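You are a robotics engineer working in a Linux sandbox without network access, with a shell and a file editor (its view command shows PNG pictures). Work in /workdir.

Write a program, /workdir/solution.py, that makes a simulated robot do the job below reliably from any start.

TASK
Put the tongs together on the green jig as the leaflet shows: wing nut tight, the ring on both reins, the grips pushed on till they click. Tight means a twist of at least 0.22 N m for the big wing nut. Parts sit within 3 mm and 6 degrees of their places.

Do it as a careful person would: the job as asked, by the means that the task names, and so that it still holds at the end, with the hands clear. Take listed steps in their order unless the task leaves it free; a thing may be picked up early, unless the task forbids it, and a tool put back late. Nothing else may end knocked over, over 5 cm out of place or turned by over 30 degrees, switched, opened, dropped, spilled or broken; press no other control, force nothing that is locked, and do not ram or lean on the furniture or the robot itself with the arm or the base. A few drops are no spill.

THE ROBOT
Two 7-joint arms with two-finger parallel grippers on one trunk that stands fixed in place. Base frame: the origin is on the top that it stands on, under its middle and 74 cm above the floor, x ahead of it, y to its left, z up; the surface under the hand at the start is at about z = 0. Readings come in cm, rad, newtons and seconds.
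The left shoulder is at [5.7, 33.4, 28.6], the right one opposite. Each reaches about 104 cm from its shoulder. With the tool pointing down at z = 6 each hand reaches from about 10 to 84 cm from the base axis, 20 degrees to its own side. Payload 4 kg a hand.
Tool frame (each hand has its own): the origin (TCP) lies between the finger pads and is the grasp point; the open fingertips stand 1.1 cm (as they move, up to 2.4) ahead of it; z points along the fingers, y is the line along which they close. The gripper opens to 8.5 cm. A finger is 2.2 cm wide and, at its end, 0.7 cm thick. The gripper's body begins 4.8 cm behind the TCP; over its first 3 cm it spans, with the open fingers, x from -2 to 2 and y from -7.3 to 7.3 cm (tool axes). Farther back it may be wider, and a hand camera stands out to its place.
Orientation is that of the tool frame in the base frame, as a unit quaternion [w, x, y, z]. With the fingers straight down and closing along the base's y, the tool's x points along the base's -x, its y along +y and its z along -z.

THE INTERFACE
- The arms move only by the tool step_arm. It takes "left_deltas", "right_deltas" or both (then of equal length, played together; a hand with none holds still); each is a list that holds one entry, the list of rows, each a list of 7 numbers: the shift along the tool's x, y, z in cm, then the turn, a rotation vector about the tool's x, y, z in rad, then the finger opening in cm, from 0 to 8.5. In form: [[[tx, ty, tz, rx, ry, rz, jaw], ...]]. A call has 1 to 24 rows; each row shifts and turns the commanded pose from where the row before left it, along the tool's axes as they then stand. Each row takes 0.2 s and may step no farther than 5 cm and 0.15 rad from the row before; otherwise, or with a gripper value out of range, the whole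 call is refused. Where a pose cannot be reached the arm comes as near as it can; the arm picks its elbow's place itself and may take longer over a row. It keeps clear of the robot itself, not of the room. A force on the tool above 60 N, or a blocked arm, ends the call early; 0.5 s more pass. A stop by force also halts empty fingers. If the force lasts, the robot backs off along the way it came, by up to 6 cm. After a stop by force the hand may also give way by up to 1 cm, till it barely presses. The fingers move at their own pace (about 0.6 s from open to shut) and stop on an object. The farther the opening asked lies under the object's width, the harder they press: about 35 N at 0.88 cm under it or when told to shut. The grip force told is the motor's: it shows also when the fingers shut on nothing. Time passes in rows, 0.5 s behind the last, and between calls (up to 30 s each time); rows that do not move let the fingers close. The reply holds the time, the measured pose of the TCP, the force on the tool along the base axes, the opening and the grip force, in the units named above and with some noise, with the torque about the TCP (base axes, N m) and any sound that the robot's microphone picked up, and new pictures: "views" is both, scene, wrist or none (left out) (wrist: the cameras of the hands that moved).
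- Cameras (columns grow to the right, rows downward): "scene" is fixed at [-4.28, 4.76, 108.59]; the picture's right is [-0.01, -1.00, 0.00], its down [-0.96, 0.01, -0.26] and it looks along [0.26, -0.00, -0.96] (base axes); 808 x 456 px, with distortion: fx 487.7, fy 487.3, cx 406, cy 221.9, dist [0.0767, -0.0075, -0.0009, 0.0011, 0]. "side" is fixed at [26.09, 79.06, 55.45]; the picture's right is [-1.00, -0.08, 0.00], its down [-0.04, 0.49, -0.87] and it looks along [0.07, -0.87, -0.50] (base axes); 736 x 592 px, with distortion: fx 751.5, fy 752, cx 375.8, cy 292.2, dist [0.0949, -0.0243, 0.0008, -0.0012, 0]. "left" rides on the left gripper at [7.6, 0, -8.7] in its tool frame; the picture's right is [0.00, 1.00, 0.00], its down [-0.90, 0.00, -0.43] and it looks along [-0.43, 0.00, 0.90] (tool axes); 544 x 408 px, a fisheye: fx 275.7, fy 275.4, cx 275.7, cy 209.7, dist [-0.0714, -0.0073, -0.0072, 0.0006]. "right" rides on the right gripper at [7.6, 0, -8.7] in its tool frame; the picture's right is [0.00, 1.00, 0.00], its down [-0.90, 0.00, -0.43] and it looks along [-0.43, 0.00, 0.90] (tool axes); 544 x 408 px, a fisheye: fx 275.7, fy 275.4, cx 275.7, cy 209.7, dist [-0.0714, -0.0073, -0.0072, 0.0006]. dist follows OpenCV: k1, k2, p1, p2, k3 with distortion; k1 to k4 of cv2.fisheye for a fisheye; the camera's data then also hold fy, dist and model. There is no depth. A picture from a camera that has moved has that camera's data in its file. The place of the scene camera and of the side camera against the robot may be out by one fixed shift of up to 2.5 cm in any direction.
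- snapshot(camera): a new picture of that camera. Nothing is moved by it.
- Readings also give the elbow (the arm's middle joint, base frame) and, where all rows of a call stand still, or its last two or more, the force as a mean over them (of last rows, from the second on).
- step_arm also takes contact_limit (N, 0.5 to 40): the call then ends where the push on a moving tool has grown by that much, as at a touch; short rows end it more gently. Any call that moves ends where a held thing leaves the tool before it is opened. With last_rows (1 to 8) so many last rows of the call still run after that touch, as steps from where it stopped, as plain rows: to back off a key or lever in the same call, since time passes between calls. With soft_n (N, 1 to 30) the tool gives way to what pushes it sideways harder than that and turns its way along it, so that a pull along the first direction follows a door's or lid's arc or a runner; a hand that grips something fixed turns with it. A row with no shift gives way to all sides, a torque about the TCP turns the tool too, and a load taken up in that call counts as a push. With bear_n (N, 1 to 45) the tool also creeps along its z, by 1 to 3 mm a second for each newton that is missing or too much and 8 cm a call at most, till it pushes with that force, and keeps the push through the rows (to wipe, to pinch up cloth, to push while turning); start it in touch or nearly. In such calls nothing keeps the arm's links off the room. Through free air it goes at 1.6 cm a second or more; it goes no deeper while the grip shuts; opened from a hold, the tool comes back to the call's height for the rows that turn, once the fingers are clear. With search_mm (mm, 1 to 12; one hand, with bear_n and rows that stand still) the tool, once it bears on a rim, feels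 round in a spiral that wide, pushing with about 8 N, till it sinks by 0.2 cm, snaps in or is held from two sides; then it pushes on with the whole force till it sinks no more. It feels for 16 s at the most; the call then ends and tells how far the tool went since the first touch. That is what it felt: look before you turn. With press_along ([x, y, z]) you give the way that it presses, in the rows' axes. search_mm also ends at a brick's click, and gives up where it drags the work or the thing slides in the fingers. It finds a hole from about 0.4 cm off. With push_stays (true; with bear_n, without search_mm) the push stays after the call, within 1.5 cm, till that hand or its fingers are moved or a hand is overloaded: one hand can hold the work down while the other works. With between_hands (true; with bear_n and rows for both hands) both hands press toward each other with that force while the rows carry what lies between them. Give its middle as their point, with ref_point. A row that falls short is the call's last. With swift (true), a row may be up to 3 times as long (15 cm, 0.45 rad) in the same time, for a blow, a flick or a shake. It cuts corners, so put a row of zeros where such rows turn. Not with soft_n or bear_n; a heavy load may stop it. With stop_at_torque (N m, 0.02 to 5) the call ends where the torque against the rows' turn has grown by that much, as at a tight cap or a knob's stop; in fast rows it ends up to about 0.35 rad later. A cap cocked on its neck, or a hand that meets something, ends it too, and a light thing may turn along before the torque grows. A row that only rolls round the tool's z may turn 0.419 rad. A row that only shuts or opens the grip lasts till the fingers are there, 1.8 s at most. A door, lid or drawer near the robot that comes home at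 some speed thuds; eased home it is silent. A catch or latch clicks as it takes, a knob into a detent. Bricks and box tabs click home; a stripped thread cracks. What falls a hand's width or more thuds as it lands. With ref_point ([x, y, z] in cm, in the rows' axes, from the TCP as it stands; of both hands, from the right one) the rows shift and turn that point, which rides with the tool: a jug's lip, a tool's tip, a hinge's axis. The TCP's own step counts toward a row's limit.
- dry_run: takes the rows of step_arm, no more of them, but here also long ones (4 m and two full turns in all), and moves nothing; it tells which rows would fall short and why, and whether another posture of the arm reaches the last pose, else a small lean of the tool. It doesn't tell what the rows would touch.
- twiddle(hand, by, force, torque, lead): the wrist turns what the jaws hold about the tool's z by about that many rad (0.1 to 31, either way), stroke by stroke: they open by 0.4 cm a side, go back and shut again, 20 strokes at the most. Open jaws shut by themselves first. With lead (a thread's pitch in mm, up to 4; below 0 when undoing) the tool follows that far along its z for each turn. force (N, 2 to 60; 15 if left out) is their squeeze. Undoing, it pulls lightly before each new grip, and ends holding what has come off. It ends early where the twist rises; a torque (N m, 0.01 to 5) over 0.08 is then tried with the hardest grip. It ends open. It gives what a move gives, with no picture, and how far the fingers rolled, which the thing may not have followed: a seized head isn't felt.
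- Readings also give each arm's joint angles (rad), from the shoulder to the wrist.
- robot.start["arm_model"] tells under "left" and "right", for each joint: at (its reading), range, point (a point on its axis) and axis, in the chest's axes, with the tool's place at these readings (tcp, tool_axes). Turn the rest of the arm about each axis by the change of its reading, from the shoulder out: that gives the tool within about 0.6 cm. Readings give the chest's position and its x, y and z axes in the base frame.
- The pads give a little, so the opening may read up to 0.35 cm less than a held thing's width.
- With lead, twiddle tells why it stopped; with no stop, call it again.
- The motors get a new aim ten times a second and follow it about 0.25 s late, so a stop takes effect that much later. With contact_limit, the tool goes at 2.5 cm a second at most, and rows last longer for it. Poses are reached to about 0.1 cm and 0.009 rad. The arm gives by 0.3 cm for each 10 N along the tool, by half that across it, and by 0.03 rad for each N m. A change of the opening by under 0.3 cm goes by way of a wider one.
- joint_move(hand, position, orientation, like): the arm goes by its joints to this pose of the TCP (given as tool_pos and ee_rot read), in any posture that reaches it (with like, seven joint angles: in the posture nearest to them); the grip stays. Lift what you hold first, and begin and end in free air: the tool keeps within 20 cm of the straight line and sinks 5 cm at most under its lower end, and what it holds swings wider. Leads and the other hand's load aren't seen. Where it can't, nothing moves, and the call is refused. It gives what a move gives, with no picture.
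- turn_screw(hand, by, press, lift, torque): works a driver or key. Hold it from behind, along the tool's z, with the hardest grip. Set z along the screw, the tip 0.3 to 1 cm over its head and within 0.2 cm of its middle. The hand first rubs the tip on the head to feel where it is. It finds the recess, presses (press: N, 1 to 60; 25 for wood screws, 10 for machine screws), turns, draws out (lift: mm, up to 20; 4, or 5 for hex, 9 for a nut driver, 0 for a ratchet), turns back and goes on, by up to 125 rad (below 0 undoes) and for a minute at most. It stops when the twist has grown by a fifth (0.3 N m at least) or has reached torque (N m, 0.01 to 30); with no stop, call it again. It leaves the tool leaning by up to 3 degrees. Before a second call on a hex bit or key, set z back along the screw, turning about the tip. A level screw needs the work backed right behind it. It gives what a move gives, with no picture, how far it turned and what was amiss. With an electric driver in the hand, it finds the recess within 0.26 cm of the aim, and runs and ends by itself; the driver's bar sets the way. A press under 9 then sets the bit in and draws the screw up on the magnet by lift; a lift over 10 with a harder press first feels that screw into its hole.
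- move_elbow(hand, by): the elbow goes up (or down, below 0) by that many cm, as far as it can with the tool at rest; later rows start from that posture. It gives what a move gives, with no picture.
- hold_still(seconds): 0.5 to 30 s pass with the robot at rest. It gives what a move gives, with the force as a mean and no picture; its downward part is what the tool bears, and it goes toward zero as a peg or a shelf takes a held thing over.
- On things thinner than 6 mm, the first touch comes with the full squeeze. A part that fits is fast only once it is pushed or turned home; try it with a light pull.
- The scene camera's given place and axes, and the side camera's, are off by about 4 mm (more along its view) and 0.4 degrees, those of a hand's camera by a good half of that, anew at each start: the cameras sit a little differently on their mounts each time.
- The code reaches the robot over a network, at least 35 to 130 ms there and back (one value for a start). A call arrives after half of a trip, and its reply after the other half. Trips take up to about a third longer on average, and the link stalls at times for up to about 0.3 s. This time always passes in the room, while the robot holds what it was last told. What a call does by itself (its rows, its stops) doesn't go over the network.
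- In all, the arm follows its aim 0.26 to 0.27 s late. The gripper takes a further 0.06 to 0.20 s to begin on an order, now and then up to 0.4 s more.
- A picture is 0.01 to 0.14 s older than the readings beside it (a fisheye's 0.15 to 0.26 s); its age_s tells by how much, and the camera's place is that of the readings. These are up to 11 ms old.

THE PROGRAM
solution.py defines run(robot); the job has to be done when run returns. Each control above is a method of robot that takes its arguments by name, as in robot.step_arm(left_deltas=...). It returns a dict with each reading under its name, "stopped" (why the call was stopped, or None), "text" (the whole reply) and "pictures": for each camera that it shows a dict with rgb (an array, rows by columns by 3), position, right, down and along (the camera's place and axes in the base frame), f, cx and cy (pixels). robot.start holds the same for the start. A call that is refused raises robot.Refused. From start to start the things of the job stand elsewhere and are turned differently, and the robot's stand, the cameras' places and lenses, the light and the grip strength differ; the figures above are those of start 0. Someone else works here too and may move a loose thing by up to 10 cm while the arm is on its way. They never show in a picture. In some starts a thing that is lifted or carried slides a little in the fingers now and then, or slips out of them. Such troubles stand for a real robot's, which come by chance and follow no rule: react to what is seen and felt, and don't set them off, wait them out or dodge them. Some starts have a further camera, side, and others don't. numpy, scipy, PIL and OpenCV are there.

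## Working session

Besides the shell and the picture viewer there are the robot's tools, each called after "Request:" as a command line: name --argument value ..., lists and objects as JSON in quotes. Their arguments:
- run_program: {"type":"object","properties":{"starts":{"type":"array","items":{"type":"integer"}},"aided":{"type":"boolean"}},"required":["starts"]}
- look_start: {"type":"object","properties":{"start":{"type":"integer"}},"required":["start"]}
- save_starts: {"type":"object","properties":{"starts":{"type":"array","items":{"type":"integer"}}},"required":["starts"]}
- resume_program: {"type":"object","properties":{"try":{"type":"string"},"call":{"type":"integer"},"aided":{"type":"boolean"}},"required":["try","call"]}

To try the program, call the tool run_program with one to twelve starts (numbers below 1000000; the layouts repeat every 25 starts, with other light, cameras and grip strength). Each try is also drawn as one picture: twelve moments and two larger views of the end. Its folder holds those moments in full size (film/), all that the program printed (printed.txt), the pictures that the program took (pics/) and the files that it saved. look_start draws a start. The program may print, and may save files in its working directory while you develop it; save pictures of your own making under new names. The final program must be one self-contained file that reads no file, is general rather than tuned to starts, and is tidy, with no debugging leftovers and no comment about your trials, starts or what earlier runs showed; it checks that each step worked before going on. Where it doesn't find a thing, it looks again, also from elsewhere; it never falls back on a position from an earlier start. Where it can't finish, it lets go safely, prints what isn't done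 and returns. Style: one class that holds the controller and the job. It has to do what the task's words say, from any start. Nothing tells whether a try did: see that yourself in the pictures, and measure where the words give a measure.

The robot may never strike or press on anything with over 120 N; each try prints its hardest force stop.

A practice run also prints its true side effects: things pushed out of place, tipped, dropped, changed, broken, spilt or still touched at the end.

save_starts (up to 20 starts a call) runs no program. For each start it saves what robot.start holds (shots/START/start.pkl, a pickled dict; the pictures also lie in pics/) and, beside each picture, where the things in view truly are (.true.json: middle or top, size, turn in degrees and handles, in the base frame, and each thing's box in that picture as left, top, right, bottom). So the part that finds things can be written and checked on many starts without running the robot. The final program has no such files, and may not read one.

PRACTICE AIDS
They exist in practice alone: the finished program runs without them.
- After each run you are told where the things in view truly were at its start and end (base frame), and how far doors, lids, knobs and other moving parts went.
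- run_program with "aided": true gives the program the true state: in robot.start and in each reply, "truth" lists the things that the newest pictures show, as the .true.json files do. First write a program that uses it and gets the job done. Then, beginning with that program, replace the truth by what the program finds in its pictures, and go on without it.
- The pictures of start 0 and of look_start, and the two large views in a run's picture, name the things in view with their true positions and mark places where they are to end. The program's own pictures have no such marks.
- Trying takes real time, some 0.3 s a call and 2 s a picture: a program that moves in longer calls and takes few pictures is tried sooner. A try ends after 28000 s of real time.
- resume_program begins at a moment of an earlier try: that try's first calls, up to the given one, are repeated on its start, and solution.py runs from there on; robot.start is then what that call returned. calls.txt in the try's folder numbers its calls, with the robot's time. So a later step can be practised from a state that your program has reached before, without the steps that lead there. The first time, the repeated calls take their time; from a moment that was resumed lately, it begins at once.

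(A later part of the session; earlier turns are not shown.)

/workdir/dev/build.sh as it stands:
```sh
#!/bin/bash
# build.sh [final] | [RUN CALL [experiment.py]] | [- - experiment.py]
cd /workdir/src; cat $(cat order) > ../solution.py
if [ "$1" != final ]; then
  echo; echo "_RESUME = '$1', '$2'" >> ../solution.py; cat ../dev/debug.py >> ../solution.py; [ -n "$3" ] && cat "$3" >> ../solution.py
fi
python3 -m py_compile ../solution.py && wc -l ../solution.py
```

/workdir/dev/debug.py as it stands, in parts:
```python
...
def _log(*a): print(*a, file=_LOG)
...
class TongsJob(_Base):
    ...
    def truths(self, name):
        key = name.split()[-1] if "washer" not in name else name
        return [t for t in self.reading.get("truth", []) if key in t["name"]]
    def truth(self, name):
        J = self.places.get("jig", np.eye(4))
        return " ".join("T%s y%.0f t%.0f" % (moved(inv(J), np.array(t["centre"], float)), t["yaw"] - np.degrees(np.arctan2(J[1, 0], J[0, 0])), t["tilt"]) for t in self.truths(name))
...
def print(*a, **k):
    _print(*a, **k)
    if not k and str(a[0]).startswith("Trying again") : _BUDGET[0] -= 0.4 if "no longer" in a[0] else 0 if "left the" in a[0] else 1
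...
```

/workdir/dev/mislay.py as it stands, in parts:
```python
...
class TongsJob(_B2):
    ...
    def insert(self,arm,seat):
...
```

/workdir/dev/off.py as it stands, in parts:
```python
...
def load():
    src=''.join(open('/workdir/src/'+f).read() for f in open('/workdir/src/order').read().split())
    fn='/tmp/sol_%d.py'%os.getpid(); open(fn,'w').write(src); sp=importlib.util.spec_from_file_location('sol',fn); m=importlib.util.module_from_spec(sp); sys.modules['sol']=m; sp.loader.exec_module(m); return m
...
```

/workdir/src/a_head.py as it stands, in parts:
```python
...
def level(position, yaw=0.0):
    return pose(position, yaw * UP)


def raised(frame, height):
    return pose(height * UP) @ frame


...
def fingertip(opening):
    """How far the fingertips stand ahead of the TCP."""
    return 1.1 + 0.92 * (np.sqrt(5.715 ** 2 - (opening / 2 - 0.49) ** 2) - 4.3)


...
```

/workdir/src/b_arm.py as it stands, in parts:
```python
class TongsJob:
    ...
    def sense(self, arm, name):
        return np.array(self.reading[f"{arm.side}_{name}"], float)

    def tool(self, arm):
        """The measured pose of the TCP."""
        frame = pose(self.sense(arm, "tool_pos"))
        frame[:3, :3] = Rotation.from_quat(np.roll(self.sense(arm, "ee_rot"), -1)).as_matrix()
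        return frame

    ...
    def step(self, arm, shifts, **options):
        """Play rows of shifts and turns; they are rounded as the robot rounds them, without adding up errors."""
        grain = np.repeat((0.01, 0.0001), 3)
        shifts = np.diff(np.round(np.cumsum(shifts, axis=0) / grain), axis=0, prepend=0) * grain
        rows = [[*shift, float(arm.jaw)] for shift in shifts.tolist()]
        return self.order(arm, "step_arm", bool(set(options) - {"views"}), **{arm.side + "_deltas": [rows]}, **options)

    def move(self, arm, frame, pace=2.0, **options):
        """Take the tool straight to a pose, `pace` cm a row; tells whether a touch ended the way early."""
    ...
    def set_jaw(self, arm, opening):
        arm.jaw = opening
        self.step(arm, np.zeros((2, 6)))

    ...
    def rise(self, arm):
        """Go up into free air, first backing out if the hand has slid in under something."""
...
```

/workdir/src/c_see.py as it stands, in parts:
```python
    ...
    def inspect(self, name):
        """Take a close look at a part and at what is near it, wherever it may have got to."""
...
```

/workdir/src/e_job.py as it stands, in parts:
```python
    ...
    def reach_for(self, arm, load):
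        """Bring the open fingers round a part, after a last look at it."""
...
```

```bash
cd /workdir; for s in 52 53 54 56 59 60 61; do echo "== $s"; grep -A14 "PICK \(brass\|steel\) washer" runs/045_start$s/log.txt | grep -A3 "cont=2.5" | cut -c1-170 | grep -v '^--' | awk 'NR<=22'; done
```

```text
== 52
   #95 l step6 cont=2.5 [-29.13 0.66 4.31|0.2 0.0 179.9] e [0.04 0.01 0.06] F [0.4 0.6 0.7] Tz -0.01 w 4.12 g0  
   #96 l step2  [-29.14 0.67 4.31|0.2 -0.0 -179.8] e [0.05 0.02 0.06] F [ 0.3 -0.2 -0.4] Tz 0.01 w 2.8 g35  
   #97 l step4  [-29.11 0.63 5.79|0.2 -0.0 -179.8] e [ 0.01 -0.01  0.04] F [-0.3  0.8 -1.9] Tz 0.06 w 2.8 g36 held [-29.08 0.63 3.68|0.0 0.2 90.2] 
   #98 l step5  [-29.09 0.63 12.44|0.2 -0.0 -179.8] e [ 0.01 -0.03  0.06] F [-0.3  0.2  0. ] Tz -0.01 w 2.8 g36 held [-29.06 0.63 10.33|0.0 0.2 90.2] 
   #114 l step5 cont=2.5 [-19.41 4.57 2.24|0.0 0.0 -121.5] e [-0.01 -0.01  0.19] F [-0.2  1.   0.3] Tz -0.04 w 4.13 g0  the force on the tool changed by as much as was as
   #115 l step2  [-19.35 4.65 2.60|0.0 0.3 -121.5] e [ 0.08 -0.06  0.36] F [-0.2  0.2  9.3] Tz 0.02 w 1.4 g0  
   #116 l step2  [-19.35 4.63 2.61|0.0 0.0 -121.5] e [ 0.06 -0.06  0.37] F [-0.3  0.2 -1. ] Tz 0.0 w 4.12 g0  
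SETBACK RuntimeError('the fingers do not hold the brass washer as planned')
   #127 l step5 cont=2.5 [-19.40 4.56 2.23|0.2 0.1 -153.7] e [0.01 0.05 0.18] F [-0.3  0.3  0.7] Tz 0.02 w 4.12 g0  the force on the tool changed by as much as was asked;
   #128 l step2  [-19.31 4.63 2.61|-0.0 0.3 -153.7] e [ 0.07 -0.09  0.38] F [-0.6  0.8 10. ] Tz 0.01 w 1.38 g0  
   #129 l step2  [-19.30 4.60 2.62|0.2 0.1 -153.7] e [ 0.04 -0.1   0.39] F [-0.3 -0.3 -0.2] Tz 0.02 w 4.1 g0  
SETBACK RuntimeError('the fingers do not hold the brass washer as planned')
   #140 l step5 cont=2.5 [-19.43 4.59 2.24|0.1 0.1 148.7] e [ 0.01 -0.01  0.19] F [-0.2  1.   0.7] Tz -0.01 w 4.17 g0  the force on the tool changed by as much as was ask
   #141 l step2  [-19.37 4.65 2.61|0.0 0.0 148.7] e [ 0.06 -0.06  0.37] F [-1.7  0.7  9.5] Tz 0.01 w 1.32 g0  
   #142 l step2  [-19.36 4.65 2.61|0.1 0.1 148.7] e [ 0.06 -0.07  0.37] F [-0.3 -0.3  0.1] Tz 0.02 w 4.16 g0  
SETBACK RuntimeError('the fingers do not hold the brass washer as planned')
   #153 l step5 cont=2.5 [-19.48 4.63 2.23|-0.2 0.1 87.3] e [ 0.01 -0.03  0.18] F [-0.5 -0.8  0. ] Tz -0.02 w 4.2 g0  the force on the tool changed by as much as was aske
   #154 l step2  [-19.49 4.74 2.62|-0.1 -0.0 87.4] e [0.11 0.01 0.39] F [-1.   1.3  8.8] Tz -0.03 w 1.4 g0  
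   #155 l step2  [-19.48 4.74 2.62|-0.2 0.2 87.3] e [0.11 0.   0.39] F [-0.2  0.2 -0.2] Tz 0.0 w 4.14 g0  
SETBACK RuntimeError('the fingers do not hold the brass washer as planned')
== 53
   #121 r step6 cont=2.5 [-17.50 -9.83 4.32|0.1 0.2 1.9] e [-0.08  0.07  0.07] F [ 0.4 -0.3  0.1] Tz -0.02 w 4.14 g0  
   #122 r step2  [-17.50 -9.83 4.31|0.1 0.2 1.9] e [-0.08  0.07  0.06] F [ 0.1 -0.7  0.1] Tz 0.0 w 2.78 g24  
   #123 r step4  [-17.36 -9.74 5.81|0.1 0.2 1.9] e [ 0.01 -0.07  0.06] F [ 0.  -0.1  0. ] Tz -0.01 w 2.78 g24 held [-17.29 -9.73 3.70|0.2 -0.1 91.9] 
   #124 r step5  [-17.49 -9.67 12.26|0.1 0.1 1.9] e [ 0.08  0.06 -0.12] F [ 0.5  0.  -1.2] Tz -0.02 w 2.78 g23 held [-17.42 -9.66 10.15|0.1 -0.1 91.9] 
   #148 l step5 cont=2.5 [3.27 -1.77 7.33|-4.1 -0.0 176.9] e [-0.02 -0.03  0.03] F [-1.6  0.4  0.4] Tz 0.0 w 4.17 g0  
   #149 l step2  [3.27 -1.77 7.33|-4.1 -0.0 176.9] e [-0.02 -0.03  0.03] F [-0.7 -0.1 -0.7] Tz 0.0 w 2.63 g24  
   #150 l step3  [3.13 -1.63 8.82|-4.2 0.0 176.9] e [0.12 0.11 0.02] F [-0.2  1.4  0. ] Tz -0.01 w 2.63 g24 held [3.11 -1.48 6.71|1.9 -4.2 86.9] 
   #151 l step3  [3.09 -1.64 12.50|-4.1 -0.0 176.9] e [0.11 0.15 0.07] F [-0.4 -0.1 -0.4] Tz -0.01 w 2.63 g23 held [3.07 -1.49 10.39|2.0 -4.1 86.9] 
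   #375 r step6 cont=2.5 [-12.38 -6.36 4.31|-0.0 -0.2 -152.9] e [-0.08  0.03  0.05] F [ 0.4 -0.2  0. ] Tz 0.02 w 3.82 g0  
   #376 r step2  [-12.38 -6.36 4.30|-0.0 -0.2 -152.9] e [-0.08  0.03  0.04] F [ 0.   0.2 -0.2] Tz -0.01 w 2.32 g24  
   #377 r step4  [-12.26 -6.21 5.77|-0.0 -0.2 -152.9] e [ 0.07 -0.09  0.01] F [ 1.1 -0.5  0.1] Tz 0.01 w 2.32 g24 held [-12.21 -6.18 3.67|0.2 0.0 87.1] 
   #378 r step5  [-12.38 -6.28 12.47|0.0 -0.3 -152.7] e [-0.    0.03  0.09] F [0.  1.3 0.1] Tz -0.01 w 2.32 g24 held [-12.33 -6.26 10.37|0.2 0.1 87.3] 
   #395 l step6 cont=2.5 [-9.98 -0.90 2.27|0.0 0.0 -178.8] e [0.   0.04 0.21] F [-0.7  0.3  0.5] Tz 0.02 w 3.76 g0  the force on the tool changed by as much as was asked;
   #396 l step2  [-9.89 -0.93 2.42|0.0 0.0 -178.8] e [-0.03 -0.09  0.15] F [-2.5  0.4  5.4] Tz 0.02 w 2.47 g24  
   #398 l step2  [-9.86 -0.90 3.55|-0.2 0.0 -178.8] e [0.   0.03 0.  ] F [-1.2  0.4 -0.2] Tz 0.02 w 3.02 g0  
   #398 l step4  [-9.86 -0.90 3.55|-0.2 0.0 -178.8] e [ 0.   -0.12 -0.22] F [-1.2  0.4 -0.2] Tz 0.02 w 3.02 g0  
   #410 r step6 cont=2.5 [-9.96 -0.30 2.28|-0.2 -0.1 3.1] e [ 0.05 -0.02  0.22] F [ 0.4 -0.2  1.2] Tz -0.04 w 3.85 g0  the force on the tool changed by as much as was ask
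   #411 r step2  [-10.17 -0.34 2.67|0.1 0.1 3.1] e [-0.04  0.21  0.39] F [-2.2 -0.9  1.9] Tz 0.0 w 1.11 g0  the held thing left the tool; the commanded pose is now the me
SETBACK RuntimeError('the right hand did not get where it was sent (stopped in row 2 (right hand): the held thing left the tool; the commanded pose is now the measured on
   #412 r step7  [-10.22 -0.15 12.42|0.1 0.2 3.1] e [0.19 0.05 0.04] F [ 0.3  0.4 -0.6] Tz 0.02 w 1.11 g0  
   #423 l step5 cont=2.5 [-10.02 0.10 2.27|-0.0 0.2 166.7] e [-0.06 -0.04  0.21] F [ 1.2 -1.1  1. ] Tz -0.02 w 3.75 g0  the force on the tool changed by as much as was as
   #424 l step2  [-10.02 0.23 2.41|-0.1 0.1 166.7] e [0.13 0.   0.14] F [-0.4 -0.3  3.5] Tz 0.02 w 2.49 g24  
== 54
   #113 l step6 cont=2.5 [-22.43 -0.05 4.25|0.0 0.0 179.6] e [-0.04 -0.02  0.  ] F [ 0.2 -0.5  0. ] Tz 0.0 w 4.17 g0  
   #114 l step2  [-22.43 -0.05 4.24|0.0 0.0 179.6] e [-0.04 -0.02 -0.01] F [-0.4  0.1 -0.8] Tz 0.0 w 2.78 g36  
   #115 l step4  [-22.45 0.03 5.75|0.0 0.0 179.6] e [0.04 0.   0.  ] F [-0.7  0.   0.3] Tz -0.01 w 2.78 g36 held [-22.47 0.03 3.71|0.0 0.0 89.6] 
   #116 l step5  [-22.32 0.06 12.41|0.0 0.0 179.6] e [ 0.07 -0.13  0.03] F [ 0.6 -0.3  0.5] Tz 0.02 w 2.78 g35 held [-22.34 0.06 10.37|0.0 0.0 89.6] 
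   #200 l step6 cont=2.5 [-17.34 -2.90 4.25|0.7 -0.1 -144.6] e [0.03 0.03 0.04] F [0.7 0.5 1.2] Tz 0.01 w 4.08 g0  
   #201 l step2  [-17.34 -2.90 4.25|0.7 -0.1 -144.6] e [0.03 0.03 0.04] F [ 0.1 -0.3  0. ] Tz 0.0 w 2.48 g36  
   #202 l step4  [-17.33 -2.93 5.71|0.7 -0.0 -144.6] e [-0.    0.02  0.  ] F [ 0.9 -0.1  0.3] Tz -0.02 w 2.48 g36 held [-17.31 -2.94 3.62|-1.3 0.0 95.4] 
   #203 l step5  [-17.31 -2.89 12.53|0.7 -0.0 -144.6] e [ 0.04 -0.    0.14] F [ 0.9 -0.2  0. ] Tz 0.0 w 2.48 g35 held [-17.29 -2.90 10.44|-1.3 0.0 95.4] 
== 56
   #95 r step6 cont=2.5 [-18.07 -10.99 4.28|-0.2 0.1 0.2] e [ 0.03 -0.02  0.03] F [-0.2 -0.3 -0.7] Tz 0.03 w 4.17 g0  
   #96 r step2  [-18.07 -10.99 4.28|-0.2 0.1 -0.4] e [ 0.03 -0.02  0.03] F [-0.3  1.1 -1.4] Tz -0.01 w 2.61 g31  
   #97 r step4  [-18.13 -11.02 5.84|-0.2 0.1 -0.4] e [-0.    0.04  0.09] F [0.5 0.  0.3] Tz 0.0 w 2.61 g32 held [-18.15 -11.03 3.76|0.1 0.2 89.6] 
   #98 r step5  [-17.93 -11.00 12.46|-0.1 -0.1 -0.3] e [ 0.02 -0.16  0.08] F [-0.1  0.1 -0.2] Tz 0.02 w 2.61 g32 held [-17.94 -11.00 10.38|-0.1 0.1 89.7] 
   #116 r step6 cont=2.5 [-16.62 -12.87 3.61|-3.9 -0.3 -24.0] e [ 0.06 -0.01  0.37] F [ 0.1 -1.  -0.1] Tz -0.03 w 4.07 g0  the force on the tool changed by as much as was
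   #117 r step2  [-16.70 -12.88 3.75|-3.9 -0.2 -24.0] e [-0.01  0.08  0.14] F [-0.6 -0.6  2. ] Tz 0.0 w 1.38 g0  
   #118 r step2  [-16.63 -12.88 3.61|-3.9 -0.2 -24.0] e [-0.01  0.01  0.  ] F [ 0.1 -0.7  0.3] Tz 0.01 w 4.12 g0  
SETBACK RuntimeError('the fingers do not hold the brass washer as planned')
   #131 r step5 cont=2.5 [-17.00 -13.59 3.58|-3.7 0.0 -30.2] e [0.08 0.02 0.37] F [ 1.2 -0.5  0.6] Tz 0.0 w 4.12 g0  the force on the tool changed by as much as was asked
   #132 r step2  [-17.07 -13.60 3.77|-3.8 0.1 -30.2] e [-0.01  0.07  0.19] F [-0.4  0.2  3.2] Tz 0.03 w 1.39 g0  
   #133 r step2  [-16.97 -13.56 3.58|-3.6 -0.0 -29.8] e [ 0.03 -0.03  0.  ] F [0.1 0.5 0.3] Tz -0.02 w 4.12 g0  
SETBACK RuntimeError('the fingers do not hold the brass washer as planned')
   #146 r step5 cont=2.5 [-17.07 -13.82 3.53|-2.6 0.1 -56.4] e [-0.05  0.02  0.33] F [-0.6  0.   0.2] Tz -0.01 w 4.12 g1  the force on the tool changed by as much as was 
   #147 r step2  [-17.14 -13.79 3.81|-2.6 0.2 -56.4] e [0.03 0.07 0.28] F [-0.4  0.   4.5] Tz 0.01 w 1.4 g0  
   #148 r step2  [-17.12 -13.80 3.82|-2.5 0.0 -56.4] e [0.02 0.05 0.29] F [ 0.3 -0.9  0.1] Tz -0.01 w 4.12 g0  
SETBACK RuntimeError('the fingers do not hold the brass washer as planned')
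   #161 r step5 cont=2.5 [-17.66 -14.04 3.56|-3.0 -0.2 -47.1] e [-0.    0.02  0.31] F [ 0.3 -1.2  0.3] Tz -0.04 w 4.12 g0  the force on the tool changed by as much as was
   #162 r step2  [-17.76 -13.97 3.80|-3.0 -0.1 -47.2] e [0.07 0.1  0.24] F [0.4 0.1 2.9] Tz 0.05 w 1.41 g0  
   #163 r step2  [-17.61 -14.05 3.56|-3.0 -0.1 -47.2] e [-0.01 -0.05  0.  ] F [-0.4 -0.7  1. ] Tz -0.01 w 4.12 g0  
SETBACK RuntimeError('the fingers do not hold the brass washer as planned')
== 59
   #96 l step6 cont=2.5 [-28.98 2.76 4.33|0.2 0.0 179.2] e [0.   0.03 0.08] F [0.4 0.5 0.1] Tz 0.0 w 4.1 g0  
   #97 l step2  [-28.96 2.75 4.24|0.2 0.0 179.2] e [-0.01  0.01 -0.01] F [ 0.4  0.3 -0.1] Tz -0.01 w 2.78 g24  
   #98 l step4  [-28.88 2.73 5.69|0.2 0.0 179.2] e [-0.03 -0.07 -0.06] F [-0.1  0.5  0.7] Tz 0.01 w 2.78 g24 held [-28.86 2.73 3.65|-0.0 0.2 89.2] 
   #99 l step5  [-28.98 2.68 12.31|0.2 0.1 179.2] e [-0.08  0.03 -0.07] F [ 0.1 -0.3 -0.2] Tz -0.02 w 2.78 g24 held [-28.96 2.67 10.27|-0.1 0.2 89.2] 
   #115 l step5 cont=2.5 [-13.54 6.35 2.23|0.2 -0.0 -154.2] e [0.05 0.04 0.18] F [-0.4 -0.7  0.4] Tz -0.01 w 4.16 g0  the force on the tool changed by as much as was aske
   #116 l step2  [-13.42 6.48 2.62|-0.1 0.2 -154.2] e [ 0.13 -0.12  0.39] F [0.2 0.  8.6] Tz 0.01 w 1.42 g1  
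   #117 l step2  [-13.41 6.49 2.62|-0.1 0.2 -154.2] e [ 0.14 -0.13  0.39] F [-1.   0.8  0.9] Tz 0.01 w 4.16 g0  
SETBACK RuntimeError('the fingers do not hold the brass washer as planned')
   #128 l step5 cont=2.5 [-13.59 6.36 2.23|0.1 0.0 -120.7] e [-0.04  0.04  0.18] F [-0.2 -0.9  0.8] Tz 0.03 w 4.17 g0  the force on the tool changed by as much as was ask
   #129 l step2  [-13.46 6.42 2.62|0.1 0.1 -120.8] e [ 0.06 -0.13  0.39] F [-1.4 -0.7  8.5] Tz -0.03 w 1.37 g2  
   #130 l step2  [-13.44 6.40 2.62|0.1 0.0 -120.7] e [ 0.04 -0.15  0.39] F [-0.1 -0.1 -0.3] Tz -0.03 w 4.17 g0  
SETBACK RuntimeError('the fingers do not hold the brass washer as planned')
   #141 l step5 cont=2.5 [-13.43 6.27 2.24|0.1 0.1 153.5] e [0.03 0.04 0.19] F [0.  0.3 0.4] Tz -0.01 w 4.11 g0  the force on the tool changed by as much as was asked; th
   #142 l step2  [-13.36 6.33 2.62|-0.1 0.1 153.5] e [ 0.06 -0.07  0.38] F [-0.9  1.6  9.2] Tz 0.02 w 1.25 g2  
   #143 l step2  [-13.36 6.33 2.62|0.0 0.0 153.5] e [ 0.06 -0.07  0.38] F [ 0.7 -0.2 -0.1] Tz 0.0 w 4.16 g0  
SETBACK RuntimeError('the fingers do not hold the brass washer as planned')
   #154 l step5 cont=2.5 [-13.48 6.25 2.25|-0.2 0.0 92.9] e [-0.03 -0.01  0.2 ] F [ 0.4 -0.6  1.4] Tz -0.02 w 4.16 g0  the force on the tool changed by as much as was ask
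   #155 l step2  [-13.46 6.34 2.61|-0.2 -0.2 92.9] e [ 0.09 -0.02  0.36] F [-0.1 -0.3  7.7] Tz 0.03 w 1.44 g0  
   #156 l step2  [-13.44 6.34 2.62|-0.2 -0.2 92.9] e [ 0.09 -0.04  0.37] F [-0.4 -0.3  0.6] Tz 0.01 w 4.17 g0  
SETBACK RuntimeError('the fingers do not hold the brass washer as planned')
== 60
   #95 l step6 cont=2.5 [-18.99 3.10 4.23|-0.0 0.2 179.9] e [-0.01 -0.01 -0.02] F [ 0.  -0.1 -1.3] Tz 0.02 w 4.07 g0  
   #96 l step2  [-18.99 3.10 4.23|-0.0 0.2 179.9] e [-0.01 -0.01 -0.02] F [ 0.4  0.1 -0.8] Tz -0.02 w 2.76 g31  
   #97 l step4  [-18.95 3.14 5.78|-0.0 0.2 179.9] e [ 0.03 -0.05  0.03] F [0.3 0.6 0.1] Tz 0.01 w 2.76 g31 held [-18.96 3.14 3.75|-0.2 -0.0 89.9] 
   #98 l step5  [-18.96 3.04 12.47|-0.0 0.2 179.9] e [-0.07 -0.04  0.09] F [-0.2 -0.3 -0.3] Tz -0.01 w 2.76 g31 held [-18.97 3.04 10.44|-0.2 -0.0 89.9] 
   #114 l step5 cont=2.5 [-17.71 9.85 2.23|0.1 -0.1 -118.3] e [ 0.02 -0.01  0.18] F [-0.2  0.4  1. ] Tz 0.0 w 4.13 g0  the force on the tool changed by as much as was ask
   #115 l step2  [-17.61 9.99 2.61|-0.0 0.1 -118.3] e [ 0.14 -0.1   0.38] F [ 0.2 -0.8  7.4] Tz 0.0 w 1.39 g0  
   #116 l step2  [-17.61 9.97 2.61|-0.0 0.1 -118.3] e [ 0.12 -0.1   0.38] F [0.1 0.  0.1] Tz -0.02 w 4.12 g0  
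SETBACK RuntimeError('the fingers do not hold the brass washer as planned')
   #127 l step5 cont=2.5 [-17.74 9.83 2.21|0.1 0.1 -88.8] e [-0.01  0.02  0.16] F [ 0.4 -1.   0.4] Tz 0.0 w 4.16 g0  the force on the tool changed by as much as was asked
   #128 l step2  [-17.73 10.01 2.62|0.0 0.2 -88.8] e [ 0.18 -0.01  0.41] F [0.3 0.2 6.5] Tz -0.03 w 1.33 g0  
   #129 l step2  [-17.73 10.00 2.63|0.1 -0.0 -88.7] e [ 0.17 -0.01  0.42] F [-0.5  0.5 -0.7] Tz -0.01 w 4.15 g0  
SETBACK RuntimeError('the fingers do not hold the brass washer as planned')
   #140 l step5 cont=2.5 [-17.67 9.85 2.24|0.1 0.1 -153.8] e [ 0.03 -0.02  0.19] F [0.6 0.1 0.4] Tz 0.01 w 4.13 g0  the force on the tool changed by as much as was asked;
   #141 l step2  [-17.58 10.00 2.63|-0.1 0.1 -154.0] e [ 0.15 -0.09  0.39] F [-0.1 -0.1  7.1] Tz 0.02 w 1.41 g0  
   #142 l step2  [-17.57 10.01 2.63|-0.1 0.1 -154.0] e [ 0.16 -0.1   0.39] F [-0.4 -0.8  1.1] Tz -0.04 w 4.09 g0  
SETBACK RuntimeError('the fingers do not hold the brass washer as planned')
   #153 l step6 cont=2.5 [-17.71 9.82 2.24|-0.2 0.2 113.6] e [ 0.06 -0.09  0.19] F [-0.2  0.2  0. ] Tz -0.04 w 4.19 g0  the force on the tool changed by as much as was as
   #154 l step2  [-17.68 9.98 2.61|-0.2 -0.1 113.6] e [ 0.16 -0.03  0.37] F [-0.8 -0.1  8.2] Tz 0.03 w 1.35 g0  
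   #155 l step2  [-17.68 9.98 2.61|-0.2 -0.1 113.6] e [ 0.16 -0.03  0.37] F [0.3 0.4 0.3] Tz 0.02 w 4.07 g0  
SETBACK RuntimeError('the fingers do not hold the brass washer as planned')
== 61
   #96 l step6 cont=2.5 [-17.10 0.53 4.31|0.2 -0.0 -179.6] e [-0.03 -0.05  0.06] F [ 0.3  0.9 -0.6] Tz -0.03 w 4.12 g0  
   #97 l step2  [-17.10 0.53 4.31|0.2 -0.0 -179.6] e [-0.03 -0.05  0.06] F [0.2 1.  0.4] Tz -0.01 w 2.59 g39  
   #98 l step4  [-17.12 0.51 5.73|0.2 -0.0 -179.6] e [-0.05 -0.03 -0.02] F [-0.4 -0.6  0.3] Tz -0.03 w 2.59 g39 held [-17.18 0.50 3.62|0.0 0.2 90.4] 
   #99 l step5  [-17.19 0.49 12.46|0.2 -0.0 -179.6] e [-0.07  0.04  0.08] F [0.1 0.  0. ] Tz 0.0 w 2.59 g39 held [-17.25 0.48 10.35|0.0 0.2 90.4] 
```

```bash
cd /workdir; cat > dev/exp_washer.py <<'EOF'
_B2=TongsJob
class TongsJob(_B2):
    def run(self):
        name="brass washer"
        self.inspect(name)
        plan=self.plan(name,self.places); arm,load=plan.arm,plan.load
        g0=load.grasp.copy()
        for k,(opening,bear,asked,lift) in enumerate([(3.4,0,2.3,0),(3.4,0,2.3,0.08),(3.4,3,2.3,0),(3.4,8,2.3,0),(3.4,8,1.4,0),(3.4,15,1.4,0),(3.4,0,2.0,0),(3.4,5,2.0,0),(3.4,0,2.45,0),(4.1,5,2.3,0),(3.4,0,1.4,0),(3.4,3,2.3,0),(3.4,0,2.3,0)]):
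            _log("TRIAL",opening,bear,asked,lift)
            load.opening=opening; load.grasp=level((0,0,0),0.4*(k%3-1))@g0
            try: self.reach_for(arm,load)
            except RuntimeError as e:
                _log("oops",e); self.rise(arm); self.inspect(name); continue
            if lift: self.move(arm,raised(arm.aim,lift))
            if bear:
                self.step(arm,np.zeros((2,6)),bear_n=bear)
                arm.jaw=asked; self.step(arm,np.zeros((2,6)),bear_n=bear)
            else: self.set_jaw(arm,asked)
            here=arm.aim=self.tool(arm)
            self.move(arm,raised(here,1.5),pace=0.3,contact_limit=30)
            self.step(arm,np.zeros((10,6)),views="wrist")
            _log("RESULT",opening,bear,asked,lift,"w",self.sense(arm,"gripper_width"),"g",self.sense(arm,"grip_force"),self.truth(name),"tip %.2f"%(self.tool(arm)[2,3]-fingertip(float(self.sense(arm,"gripper_width")))))
            self.move(arm,raised(here,-0.2),pace=0.3,contact_limit=2)
            self.set_jaw(arm,4.1)
            self.step(arm,np.zeros((2,6)),views="wrist")
            t=self.truths(name)
            if t: self.places[name][:2,3]=t[0]["centre"][:2]
EOF
dev/build.sh 045_start52 104 /workdir/dev/exp_washer.py; sed -n 100,108p runs/045_start52/calls.txt | cut -c1-150
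```

```text
1518 ../solution.py
100 380.6 s joint_move
101 384.8 s step_arm
102 389.0 s step_arm
103 390.2 s step_arm
104 392.2 s step_arm
105 395.1 s joint_move
106 396.6 s step_arm
107 404.2 s joint_move
108 405.2 s step_arm
```

Request:
resume_program --try "045_start52" --call 104 --aided true

```text
start 52: the program ran to its end; ended at 729 s after 180 calls; force stops 0; side effects: none; picture: runs/046_start52/film.png
truly, at the start (base frame, cm): pivot bolt middle [37.2, 20.5, 2.2], turned 15.0 degrees; grooved tong half middle [16.8, 6.5, 2.6], turned -155.0 degrees; brass washer middle [35.1, 33.2, 2.3], turned -116.0 degrees; grooved tong half middle [22.1, 4.7, 2.6], turned 87.0 degrees; steel washer middle [32.5, 27.8, 2.3], turned -116.0 degrees; rein ring middle [37.7, 13.6, 1.0], turned -170.0 degrees; big wing nut middle [34.9, -22.1, 1.1], turned -93.0 degrees; wooden grip middle [17.1, -38.4, 1.1], turned -60.0 degrees; wooden grip middle [40.1, -34.1, 1.1], turned -76.0 degrees; leaflet middle [62.0, -1.2, 13.3], turned -98.0 degrees; peg board middle [33.8, 30.5, 1.4], turned -116.0 degrees; tong rest middle [20.0, 7.1, 1.1], turned -109.0 degrees
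truly, at the end (base frame, cm): pivot bolt middle [34.5, 4.0, 5.5], turned 4.0 degrees; grooved tong half middle [33.9, -4.1, 5.1], turned -87.0 degrees; brass washer middle [38.7, 23.3, 0.1], turned -141.0 degrees; grooved tong half middle [22.1, 4.7, 2.6], turned 6.0 degrees; steel washer middle [32.5, 27.8, 2.3], turned -116.0 degrees; rein ring middle [37.7, 13.6, 1.0], turned -170.0 degrees; big wing nut middle [34.9, -22.1, 1.1], turned -93.0 degrees; wooden grip middle [17.1, -38.4, 1.1], turned -60.0 degrees; wooden grip middle [40.1, -34.1, 1.1], turned -76.0 degrees; peg board middle [33.8, 30.5, 1.4], turned -116.0 degrees; tong rest middle [20.0, 7.1, 1.1], turned -109.0 degrees; leaflet middle [62.0, -1.2, 13.3], turned -98.0 degrees
```

```bash
cd /workdir; grep "RESULT\|oops" runs/046_start52/log.txt; grep -A16 -m2 "TRIAL" runs/046_start52/log.txt | grep -v "fit" | cut -c1-170; tail -3 runs/046_start52/log.txt
```

```text
RESULT 3.4 0 2.3 0 w 2.3 g 0.0 T[-19.42   4.29   0.1 ] y-49 t0 tip 1.44
RESULT 3.4 0 2.3 0.08 w 2.29 g 0.0 T[-19.32   4.29   0.1 ] y-49 t0 tip 1.46
RESULT 3.4 3 2.3 0 w 2.28 g 0.0 T[-19.32   4.29   0.1 ] y-50 t0 tip 0.33
RESULT 3.4 8 2.3 0 w 2.33 g 0.1 T[-19.32   4.29   0.1 ] y-50 t0 tip 0.22
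RESULT 3.4 8 1.4 0 w 1.45 g 0.1 T[-19.52   4.39   0.1 ] y-50 t0 tip 0.24
RESULT 3.4 15 1.4 0 w 1.42 g 0.1 T[-19.42   4.39   0.1 ] y-50 t0 tip 0.22
RESULT 3.4 0 2.0 0 w 1.98 g 0.1 T[-19.32   4.29   0.1 ] y-52 t0 tip 1.39
RESULT 3.4 5 2.0 0 w 2.04 g 0.2 T[-19.22   4.29   0.1 ] y-52 t0 tip 1.51
RESULT 3.4 0 2.45 0 w 2.45 g 0.1 T[-19.32   4.29   0.1 ] y-51 t0 tip 1.48
RESULT 4.1 5 2.3 0 w 2.25 g 0.2 T[-19.32   4.29   0.1 ] y-51 t0 tip 1.45
RESULT 3.4 0 1.4 0 w 1.38 g 0.0 T[-19.32   4.19   0.1 ] y-51 t0 tip 1.43
RESULT 3.4 3 2.3 0 w 2.2 g 0.2 T[-19.32   4.19   0.1 ] y-51 t0 tip 1.56
RESULT 3.4 0 2.3 0 w 2.3 g 0.1 T[-19.32   4.19   0.1 ] y-51 t0 tip 1.42
TRIAL 3.4 0 2.3 0
   #109 l join  [-19.45 4.54 12.36|-0.1 -0.1 -144.7] e [ 0.    0.03 -0.02] F [-0.4 -0.2 -1.4] Tz 0.01 w 8.47 g0  
   #110 l step16 cont=6 [-19.40 4.56 4.42|-0.1 -0.1 -144.7] e [ 0.02 -0.02 -0.03] F [-0.3  0.   0.6] Tz 0.03 w 3.37 g0  
   #111 l step2  [-19.41 4.58 4.45|-0.2 0.2 -144.7] e [ 0.04 -0.01  0.  ] F [-1.1 -0.4 -0.2] Tz 0.0 w 3.37 g0  
   #112 l step1  [-19.32 4.56 4.45|-0.2 0.0 -145.2] e [-0.02 -0.06  0.  ] F [-0.2  0.4 -0.2] Tz 0.01 w 3.37 g0  
   #113 l step6 cont=5 [-19.37 4.51 2.44|-0.2 0.0 -145.2] e [-0.07 -0.01 -0.01] F [-0.2  0.7 -0.4] Tz 0.0 w 3.37 g0  
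   #114 l step5 cont=2.5 [-19.37 4.59 2.30|-0.1 -0.1 -145.2] e [ 0.01 -0.01  0.25] F [-1.1  0.5  1.3] Tz -0.01 w 3.37 g0  the force on the tool changed by as much as was 
   #115 l step2  [-19.40 4.60 2.55|-0.1 0.1 -145.0] e [0.01 0.03 0.25] F [0.1 0.5 5.6] Tz -0.05 w 2.3 g0  
   #116 l step6 cont=30 [-19.40 4.62 3.83|-0.1 0.1 -145.0] e [ 0.02  0.   -0.22] F [ 0.4  1.  -0.2] Tz 0.0 w 2.3 g0  
   #117 l step10  [-19.40 4.60 3.81|-0.1 0.1 -145.0] e [ 0.    0.   -0.24] F [ 0.  -0.9  0.5] Tz 0.0 w 2.3 g0  
RESULT 3.4 0 2.3 0 w 2.3 g 0.0 T[-19.42   4.29   0.1 ] y-49 t0 tip 1.44
   #118 l step6 cont=2 [-19.33 4.57 2.57|0.0 0.0 -145.0] e [-0.03 -0.07  0.22] F [ 0.1 -1.   1.1] Tz 0.02 w 2.3 g0  the force on the tool changed by as much as was asked;
   #119 l step2  [-19.33 4.57 2.57|0.0 0.0 -145.0] e [0. 0. 0.] F [ 0.4 -0.4  0.2] Tz 0.03 w 4.08 g0  
   #120 l step2  [-19.33 4.57 2.57|0.0 0.0 -145.0] e [0. 0. 0.] F [-0.3 -0.1 -0.3] Tz 0.01 w 4.08 g0  
TRIAL 3.4 0 2.3 0.08
   #121 l step7  [-19.35 4.54 12.43|-0.1 0.1 -144.9] e [-0.03  0.02  0.05] F [0.1 0.4 0.9] Tz 0.01 w 4.08 g0  
   #122 l join  [-19.38 4.27 12.37|0.1 0.0 -122.1] e [-0.02 -0.04 -0.01] F [ 0.4  0.4 -0.2] Tz 0.01 w 4.08 g0  
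   #123 l step16 cont=6 [-19.42 4.24 4.46|0.1 0.0 -122.1] e [-0.05  0.    0.01] F [ 0.5 -1.2 -0.2] Tz -0.02 w 3.38 g0  
   #124 l step2  [-19.42 4.27 4.47|0.1 0.0 -122.1] e [-0.02  0.    0.02] F [-1.  -0.2  0.1] Tz 0.0 w 3.38 g0  
   #125 l step1  [-19.34 4.42 4.46|0.1 0.0 -121.1] e [0.06 0.03 0.01] F [0.4 0.6 0. ] Tz 0.01 w 3.38 g0  
   #126 l step6 cont=5 [-19.34 4.33 2.43|0.1 0.0 -121.1] e [-0.03  0.03 -0.02] F [ 1.1 -0.6 -0.3] Tz -0.01 w 3.38 g0  
   #127 l step5 cont=2.5 [-19.34 4.35 2.31|0.1 0.0 -121.1] e [-0.01  0.03  0.26] F [0.3 0.1 0.5] Tz 0.02 w 3.38 g0  the force on the tool changed by as much as was asked;
   #128 l step1  [-19.35 4.35 2.43|0.1 0.0 -121.1] e [0.   0.01 0.04] F [-0.9 -0.1 -0.2] Tz 0.02 w 3.38 g0  
   #129 l step2  [-19.31 4.39 2.60|0.1 0.1 -121.1] e [ 0.04 -0.03  0.21] F [ 0.6 -0.9  4.9] Tz -0.01 w 2.29 g0  
   #130 l step5 cont=30 [-19.32 4.32 3.85|0.1 0.0 -121.1] e [-0.07  0.01 -0.25] F [ 0.   0.  -0.2] Tz -0.03 w 2.29 g0  
   #131 l step10  [-19.32 4.31 3.83|0.1 0.0 -121.1] e [-0.08  0.01 -0.27] F [0.4 0.7 0. ] Tz 0.0 w 2.29 g0  
RESULT 3.4 0 2.3 0.08 w 2.29 g 0.0 T[-19.32   4.29   0.1 ] y-49 t0 tip 1.46
   #132 l step6 cont=2 [-19.30 4.35 2.59|0.1 0.0 -121.1] e [-0.04 -0.01  0.19] F [-0.5 -0.6  0.4] Tz 0.02 w 2.29 g0  the force on the tool changed by as much as was asked
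   #284 l step2  [-19.28 4.23 2.61|-0.2 -0.1 -141.1] e [0. 0. 0.] F [ 0.4 -0.1 -0.5] Tz 0.0 w 4.1 g0  
END t 728 real 669 cpu 18
JIG [34.50 3.98 0.00|0.0 0.0 -90.0]
```

```bash
cd /workdir; python3 - <<'EOF'
import json,glob
for f in sorted(glob.glob('shots/*/pics/000_scene.true.json'))[:15]:
    print(f.split('/')[1],[(t['name'],t['size']) for t in json.load(open(f))['things'] if 'washer' in t['name']])
EOF
sed -n '/#395/,/#400/p' runs/045_start53/log.txt | cut -c1-260; grep -n "steel washer" runs/045_start53/log.txt | grep "SETBACK\|PICK\|HOLD\|LAID" | cut -c1-200; ls runs/046_start52/pics | head
```

```text
0 [('brass washer', [2.6, 2.6, 0.2]), ('steel washer', [2.3, 2.3, 0.2])]
1 [('brass washer', [2.6, 2.6, 0.2]), ('steel washer', [2.3, 2.3, 0.2])]
10 [('brass washer', [2.6, 2.6, 0.2]), ('steel washer', [2.3, 2.3, 0.2])]
11 [('brass washer', [2.6, 2.6, 0.2]), ('steel washer', [2.3, 2.3, 0.2])]
12 [('brass washer', [2.6, 2.6, 0.2]), ('steel washer', [2.3, 2.3, 0.2])]
13 [('brass washer', [2.6, 2.6, 0.2]), ('steel washer', [2.3, 2.3, 0.2])]
14 [('brass washer', [2.6, 2.6, 0.2]), ('steel washer', [2.3, 2.3, 0.2])]
2 [('brass washer', [2.6, 2.6, 0.2]), ('steel washer', [2.3, 2.3, 0.2])]
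25 [('brass washer', [2.6, 2.6, 0.2]), ('steel washer', [2.3, 2.3, 0.2])]
26 [('brass washer', [2.6, 2.6, 0.2]), ('steel washer', [2.3, 2.3, 0.2])]
27 [('brass washer', [2.6, 2.6, 0.2]), ('steel washer', [2.3, 2.3, 0.2])]
28 [('brass washer', [2.6, 2.6, 0.2]), ('steel washer', [2.3, 2.3, 0.2])]
29 [('brass washer', [2.6, 2.6, 0.2]), ('steel washer', [2.3, 2.3, 0.2])]
3 [('brass washer', [2.6, 2.6, 0.2]), ('steel washer', [2.3, 2.3, 0.2])]
30 [('brass washer', [2.6, 2.6, 0.2]), ('steel washer', [2.3, 2.3, 0.2])]
   #395 l step6 cont=2.5 [-9.98 -0.90 2.27|0.0 0.0 -178.8] e [0.   0.04 0.21] F [-0.7  0.3  0.5] Tz 0.02 w 3.76 g0  the force on the tool changed by as much as was asked; the commanded p
   #396 l step2  [-9.89 -0.93 2.42|0.0 0.0 -178.8] e [-0.03 -0.09  0.15] F [-2.5  0.4  5.4] Tz 0.02 w 2.47 g24  
   #398 l step2  [-9.86 -0.90 3.55|-0.2 0.0 -178.8] e [0.   0.03 0.  ] F [-1.2  0.4 -0.2] Tz 0.02 w 3.02 g0  
   #398 l step4  [-9.86 -0.90 3.55|-0.2 0.0 -178.8] e [ 0.   -0.12 -0.22] F [-1.2  0.4 -0.2] Tz 0.02 w 3.02 g0  
SETBACK RuntimeError('the steel washer has left the fingers')
   #399 l step6  [-9.72 -1.00 12.48|-0.2 0.0 -178.8] e [-0.1  -0.11  0.1 ] F [-0.5 -0.2  0.6] Tz -0.01 w 3.02 g0  
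STEP mount steel washer call 399 t 2038 real 2695 cpu 881
   #400 l join  [-9.89 -0.90 12.35|-0.2 0.1 90.2] e [-0.01  0.01 -0.03] F [0.4 0.6 0.1] Tz 0.02 w 3.02 g0  
916: PICK steel washer right cost 1.0 open 3.8 out [ 0. -0.]  grasp [-0.00 0.00 2.46|0.0 0.0 120.0] goal [0.00 0.00 6.05|0.0 0.0 90.0]
931:  HOLD v123 steel washer [0.06 -0.00 2.10|180.0 0.0 -60.0] SAME q [0.64 0.59 0.58 0.57 0.56 0.52 0.49 0.59 0.58] T (array([-0.07,  0.04,  1.97]), 1)
937:LAID steel washer [-9.86 -0.80 0.32|0.1 0.2 81.7]
938:SETBACK RuntimeError('the steel washer has left the fingers (laid down)')
961: PICK steel washer left cost 1.0 open 3.8 out [-0. -0.]  grasp [-0.00 0.00 2.46|0.0 0.0 90.0] goal [0.00 0.00 6.05|0.0 0.0 90.0]
974:SETBACK RuntimeError('the steel washer has left the fingers')
996: PICK steel washer right cost 1.1 open 3.8 out [-0.  0.]  grasp [0.00 0.00 2.46|0.0 -0.0 -90.0] goal [0.00 0.00 6.05|0.0 0.0 90.0]
1031: PICK steel washer left cost 1.1 open 3.8 out [-0. -0.]  grasp [0.00 0.00 2.46|0.0 0.0 60.0] goal [0.00 0.00 6.05|0.0 0.0 90.0]
1044:SETBACK RuntimeError('the steel washer has left the fingers')
1066: PICK steel washer right cost 1.3 open 3.8 out [0. 0.]  grasp [0.00 0.00 2.46|0.0 -0.0 -120.0] goal [0.00 0.00 6.05|0.0 0.0 120.0]
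1080:SETBACK RuntimeError('the steel washer has left the fingers')
1103: PICK steel washer left cost 1.1 open 3.8 out [0. 0.]  grasp [0.00 0.00 2.46|0.0 -0.0 -120.0] goal [0.00 0.00 6.05|0.0 0.0 120.0]
1116:SETBACK RuntimeError('the steel washer has left the fingers')
1138: PICK steel washer left cost 1.8 open 3.8 out [-0. -0.]  grasp [0.00 0.00 2.46|0.0 0.0 60.0] goal [0.00 0.00 6.05|0.0 0.0 90.0]
1152:  HOLD v142 steel washer [0.11 -0.00 2.36|-180.0 0.0 -120.0] SAME q [0.64 0.58 0.58 0.56 0.58 0.57] T (array([ 0.02, -0.05,  2.24]), 0)
1156:  HOLD v143 steel washer [0.11 -0.00 2.36|-180.0 0.0 -120.0] SAME q [0.51 0.49 0.43 0.39 0.48 0.31] T (array([-0.  ,  0.01,  2.29]), 0)
135_left.json
135_left.png
138_left.json
138_left.png
141_left.json
141_left.png
147_left.json
147_left.png
151_left.json
151_left.png
```

```bash
cd /workdir; ls runs/046_start52/pics | tr '\n' ' ' | cut -c1-600; python3 - <<'EOF'
import cv2,glob,sys
sys.path.insert(0,'dev')
import numpy as np
fs=sorted(glob.glob('runs/046_start52/pics/*.png'))
ims=[]
import json
for f in fs[:12]:
    im=cv2.imread(f); c=im[110:290,150:400]; c=cv2.resize(c,None,fx=2,fy=2,interpolation=cv2.INTER_CUBIC); cv2.putText(c,f[-12:-4],(3,14),0,.5,(255,255,0),1); ims.append(c)
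cv2.imwrite('/tmp/a.png',np.vstack([np.hstack(ims[i:i+3]) for i in (0,3,6)]))
EOF
```

```text
135_left.json 135_left.png 138_left.json 138_left.png 141_left.json 141_left.png 147_left.json 147_left.png 151_left.json 151_left.png 155_left.json 155_left.png 163_left.json 163_left.png 166_left.json 166_left.png 170_left.json 170_left.png 178_left.json 178_left.png 181_left.json 181_left.png 185_left.json 185_left.png 193_left.json 193_left.png 196_left.json 196_left.png 200_left.json 200_left.png 207_left.json 207_left.png 211_left.json 211_left.png 215_left.json 215_left.png 222_left.json 222_left.png 225_left.json 225_left.png 230_left.json 230_left.png 236_left.json 236_left.png 239_le
```

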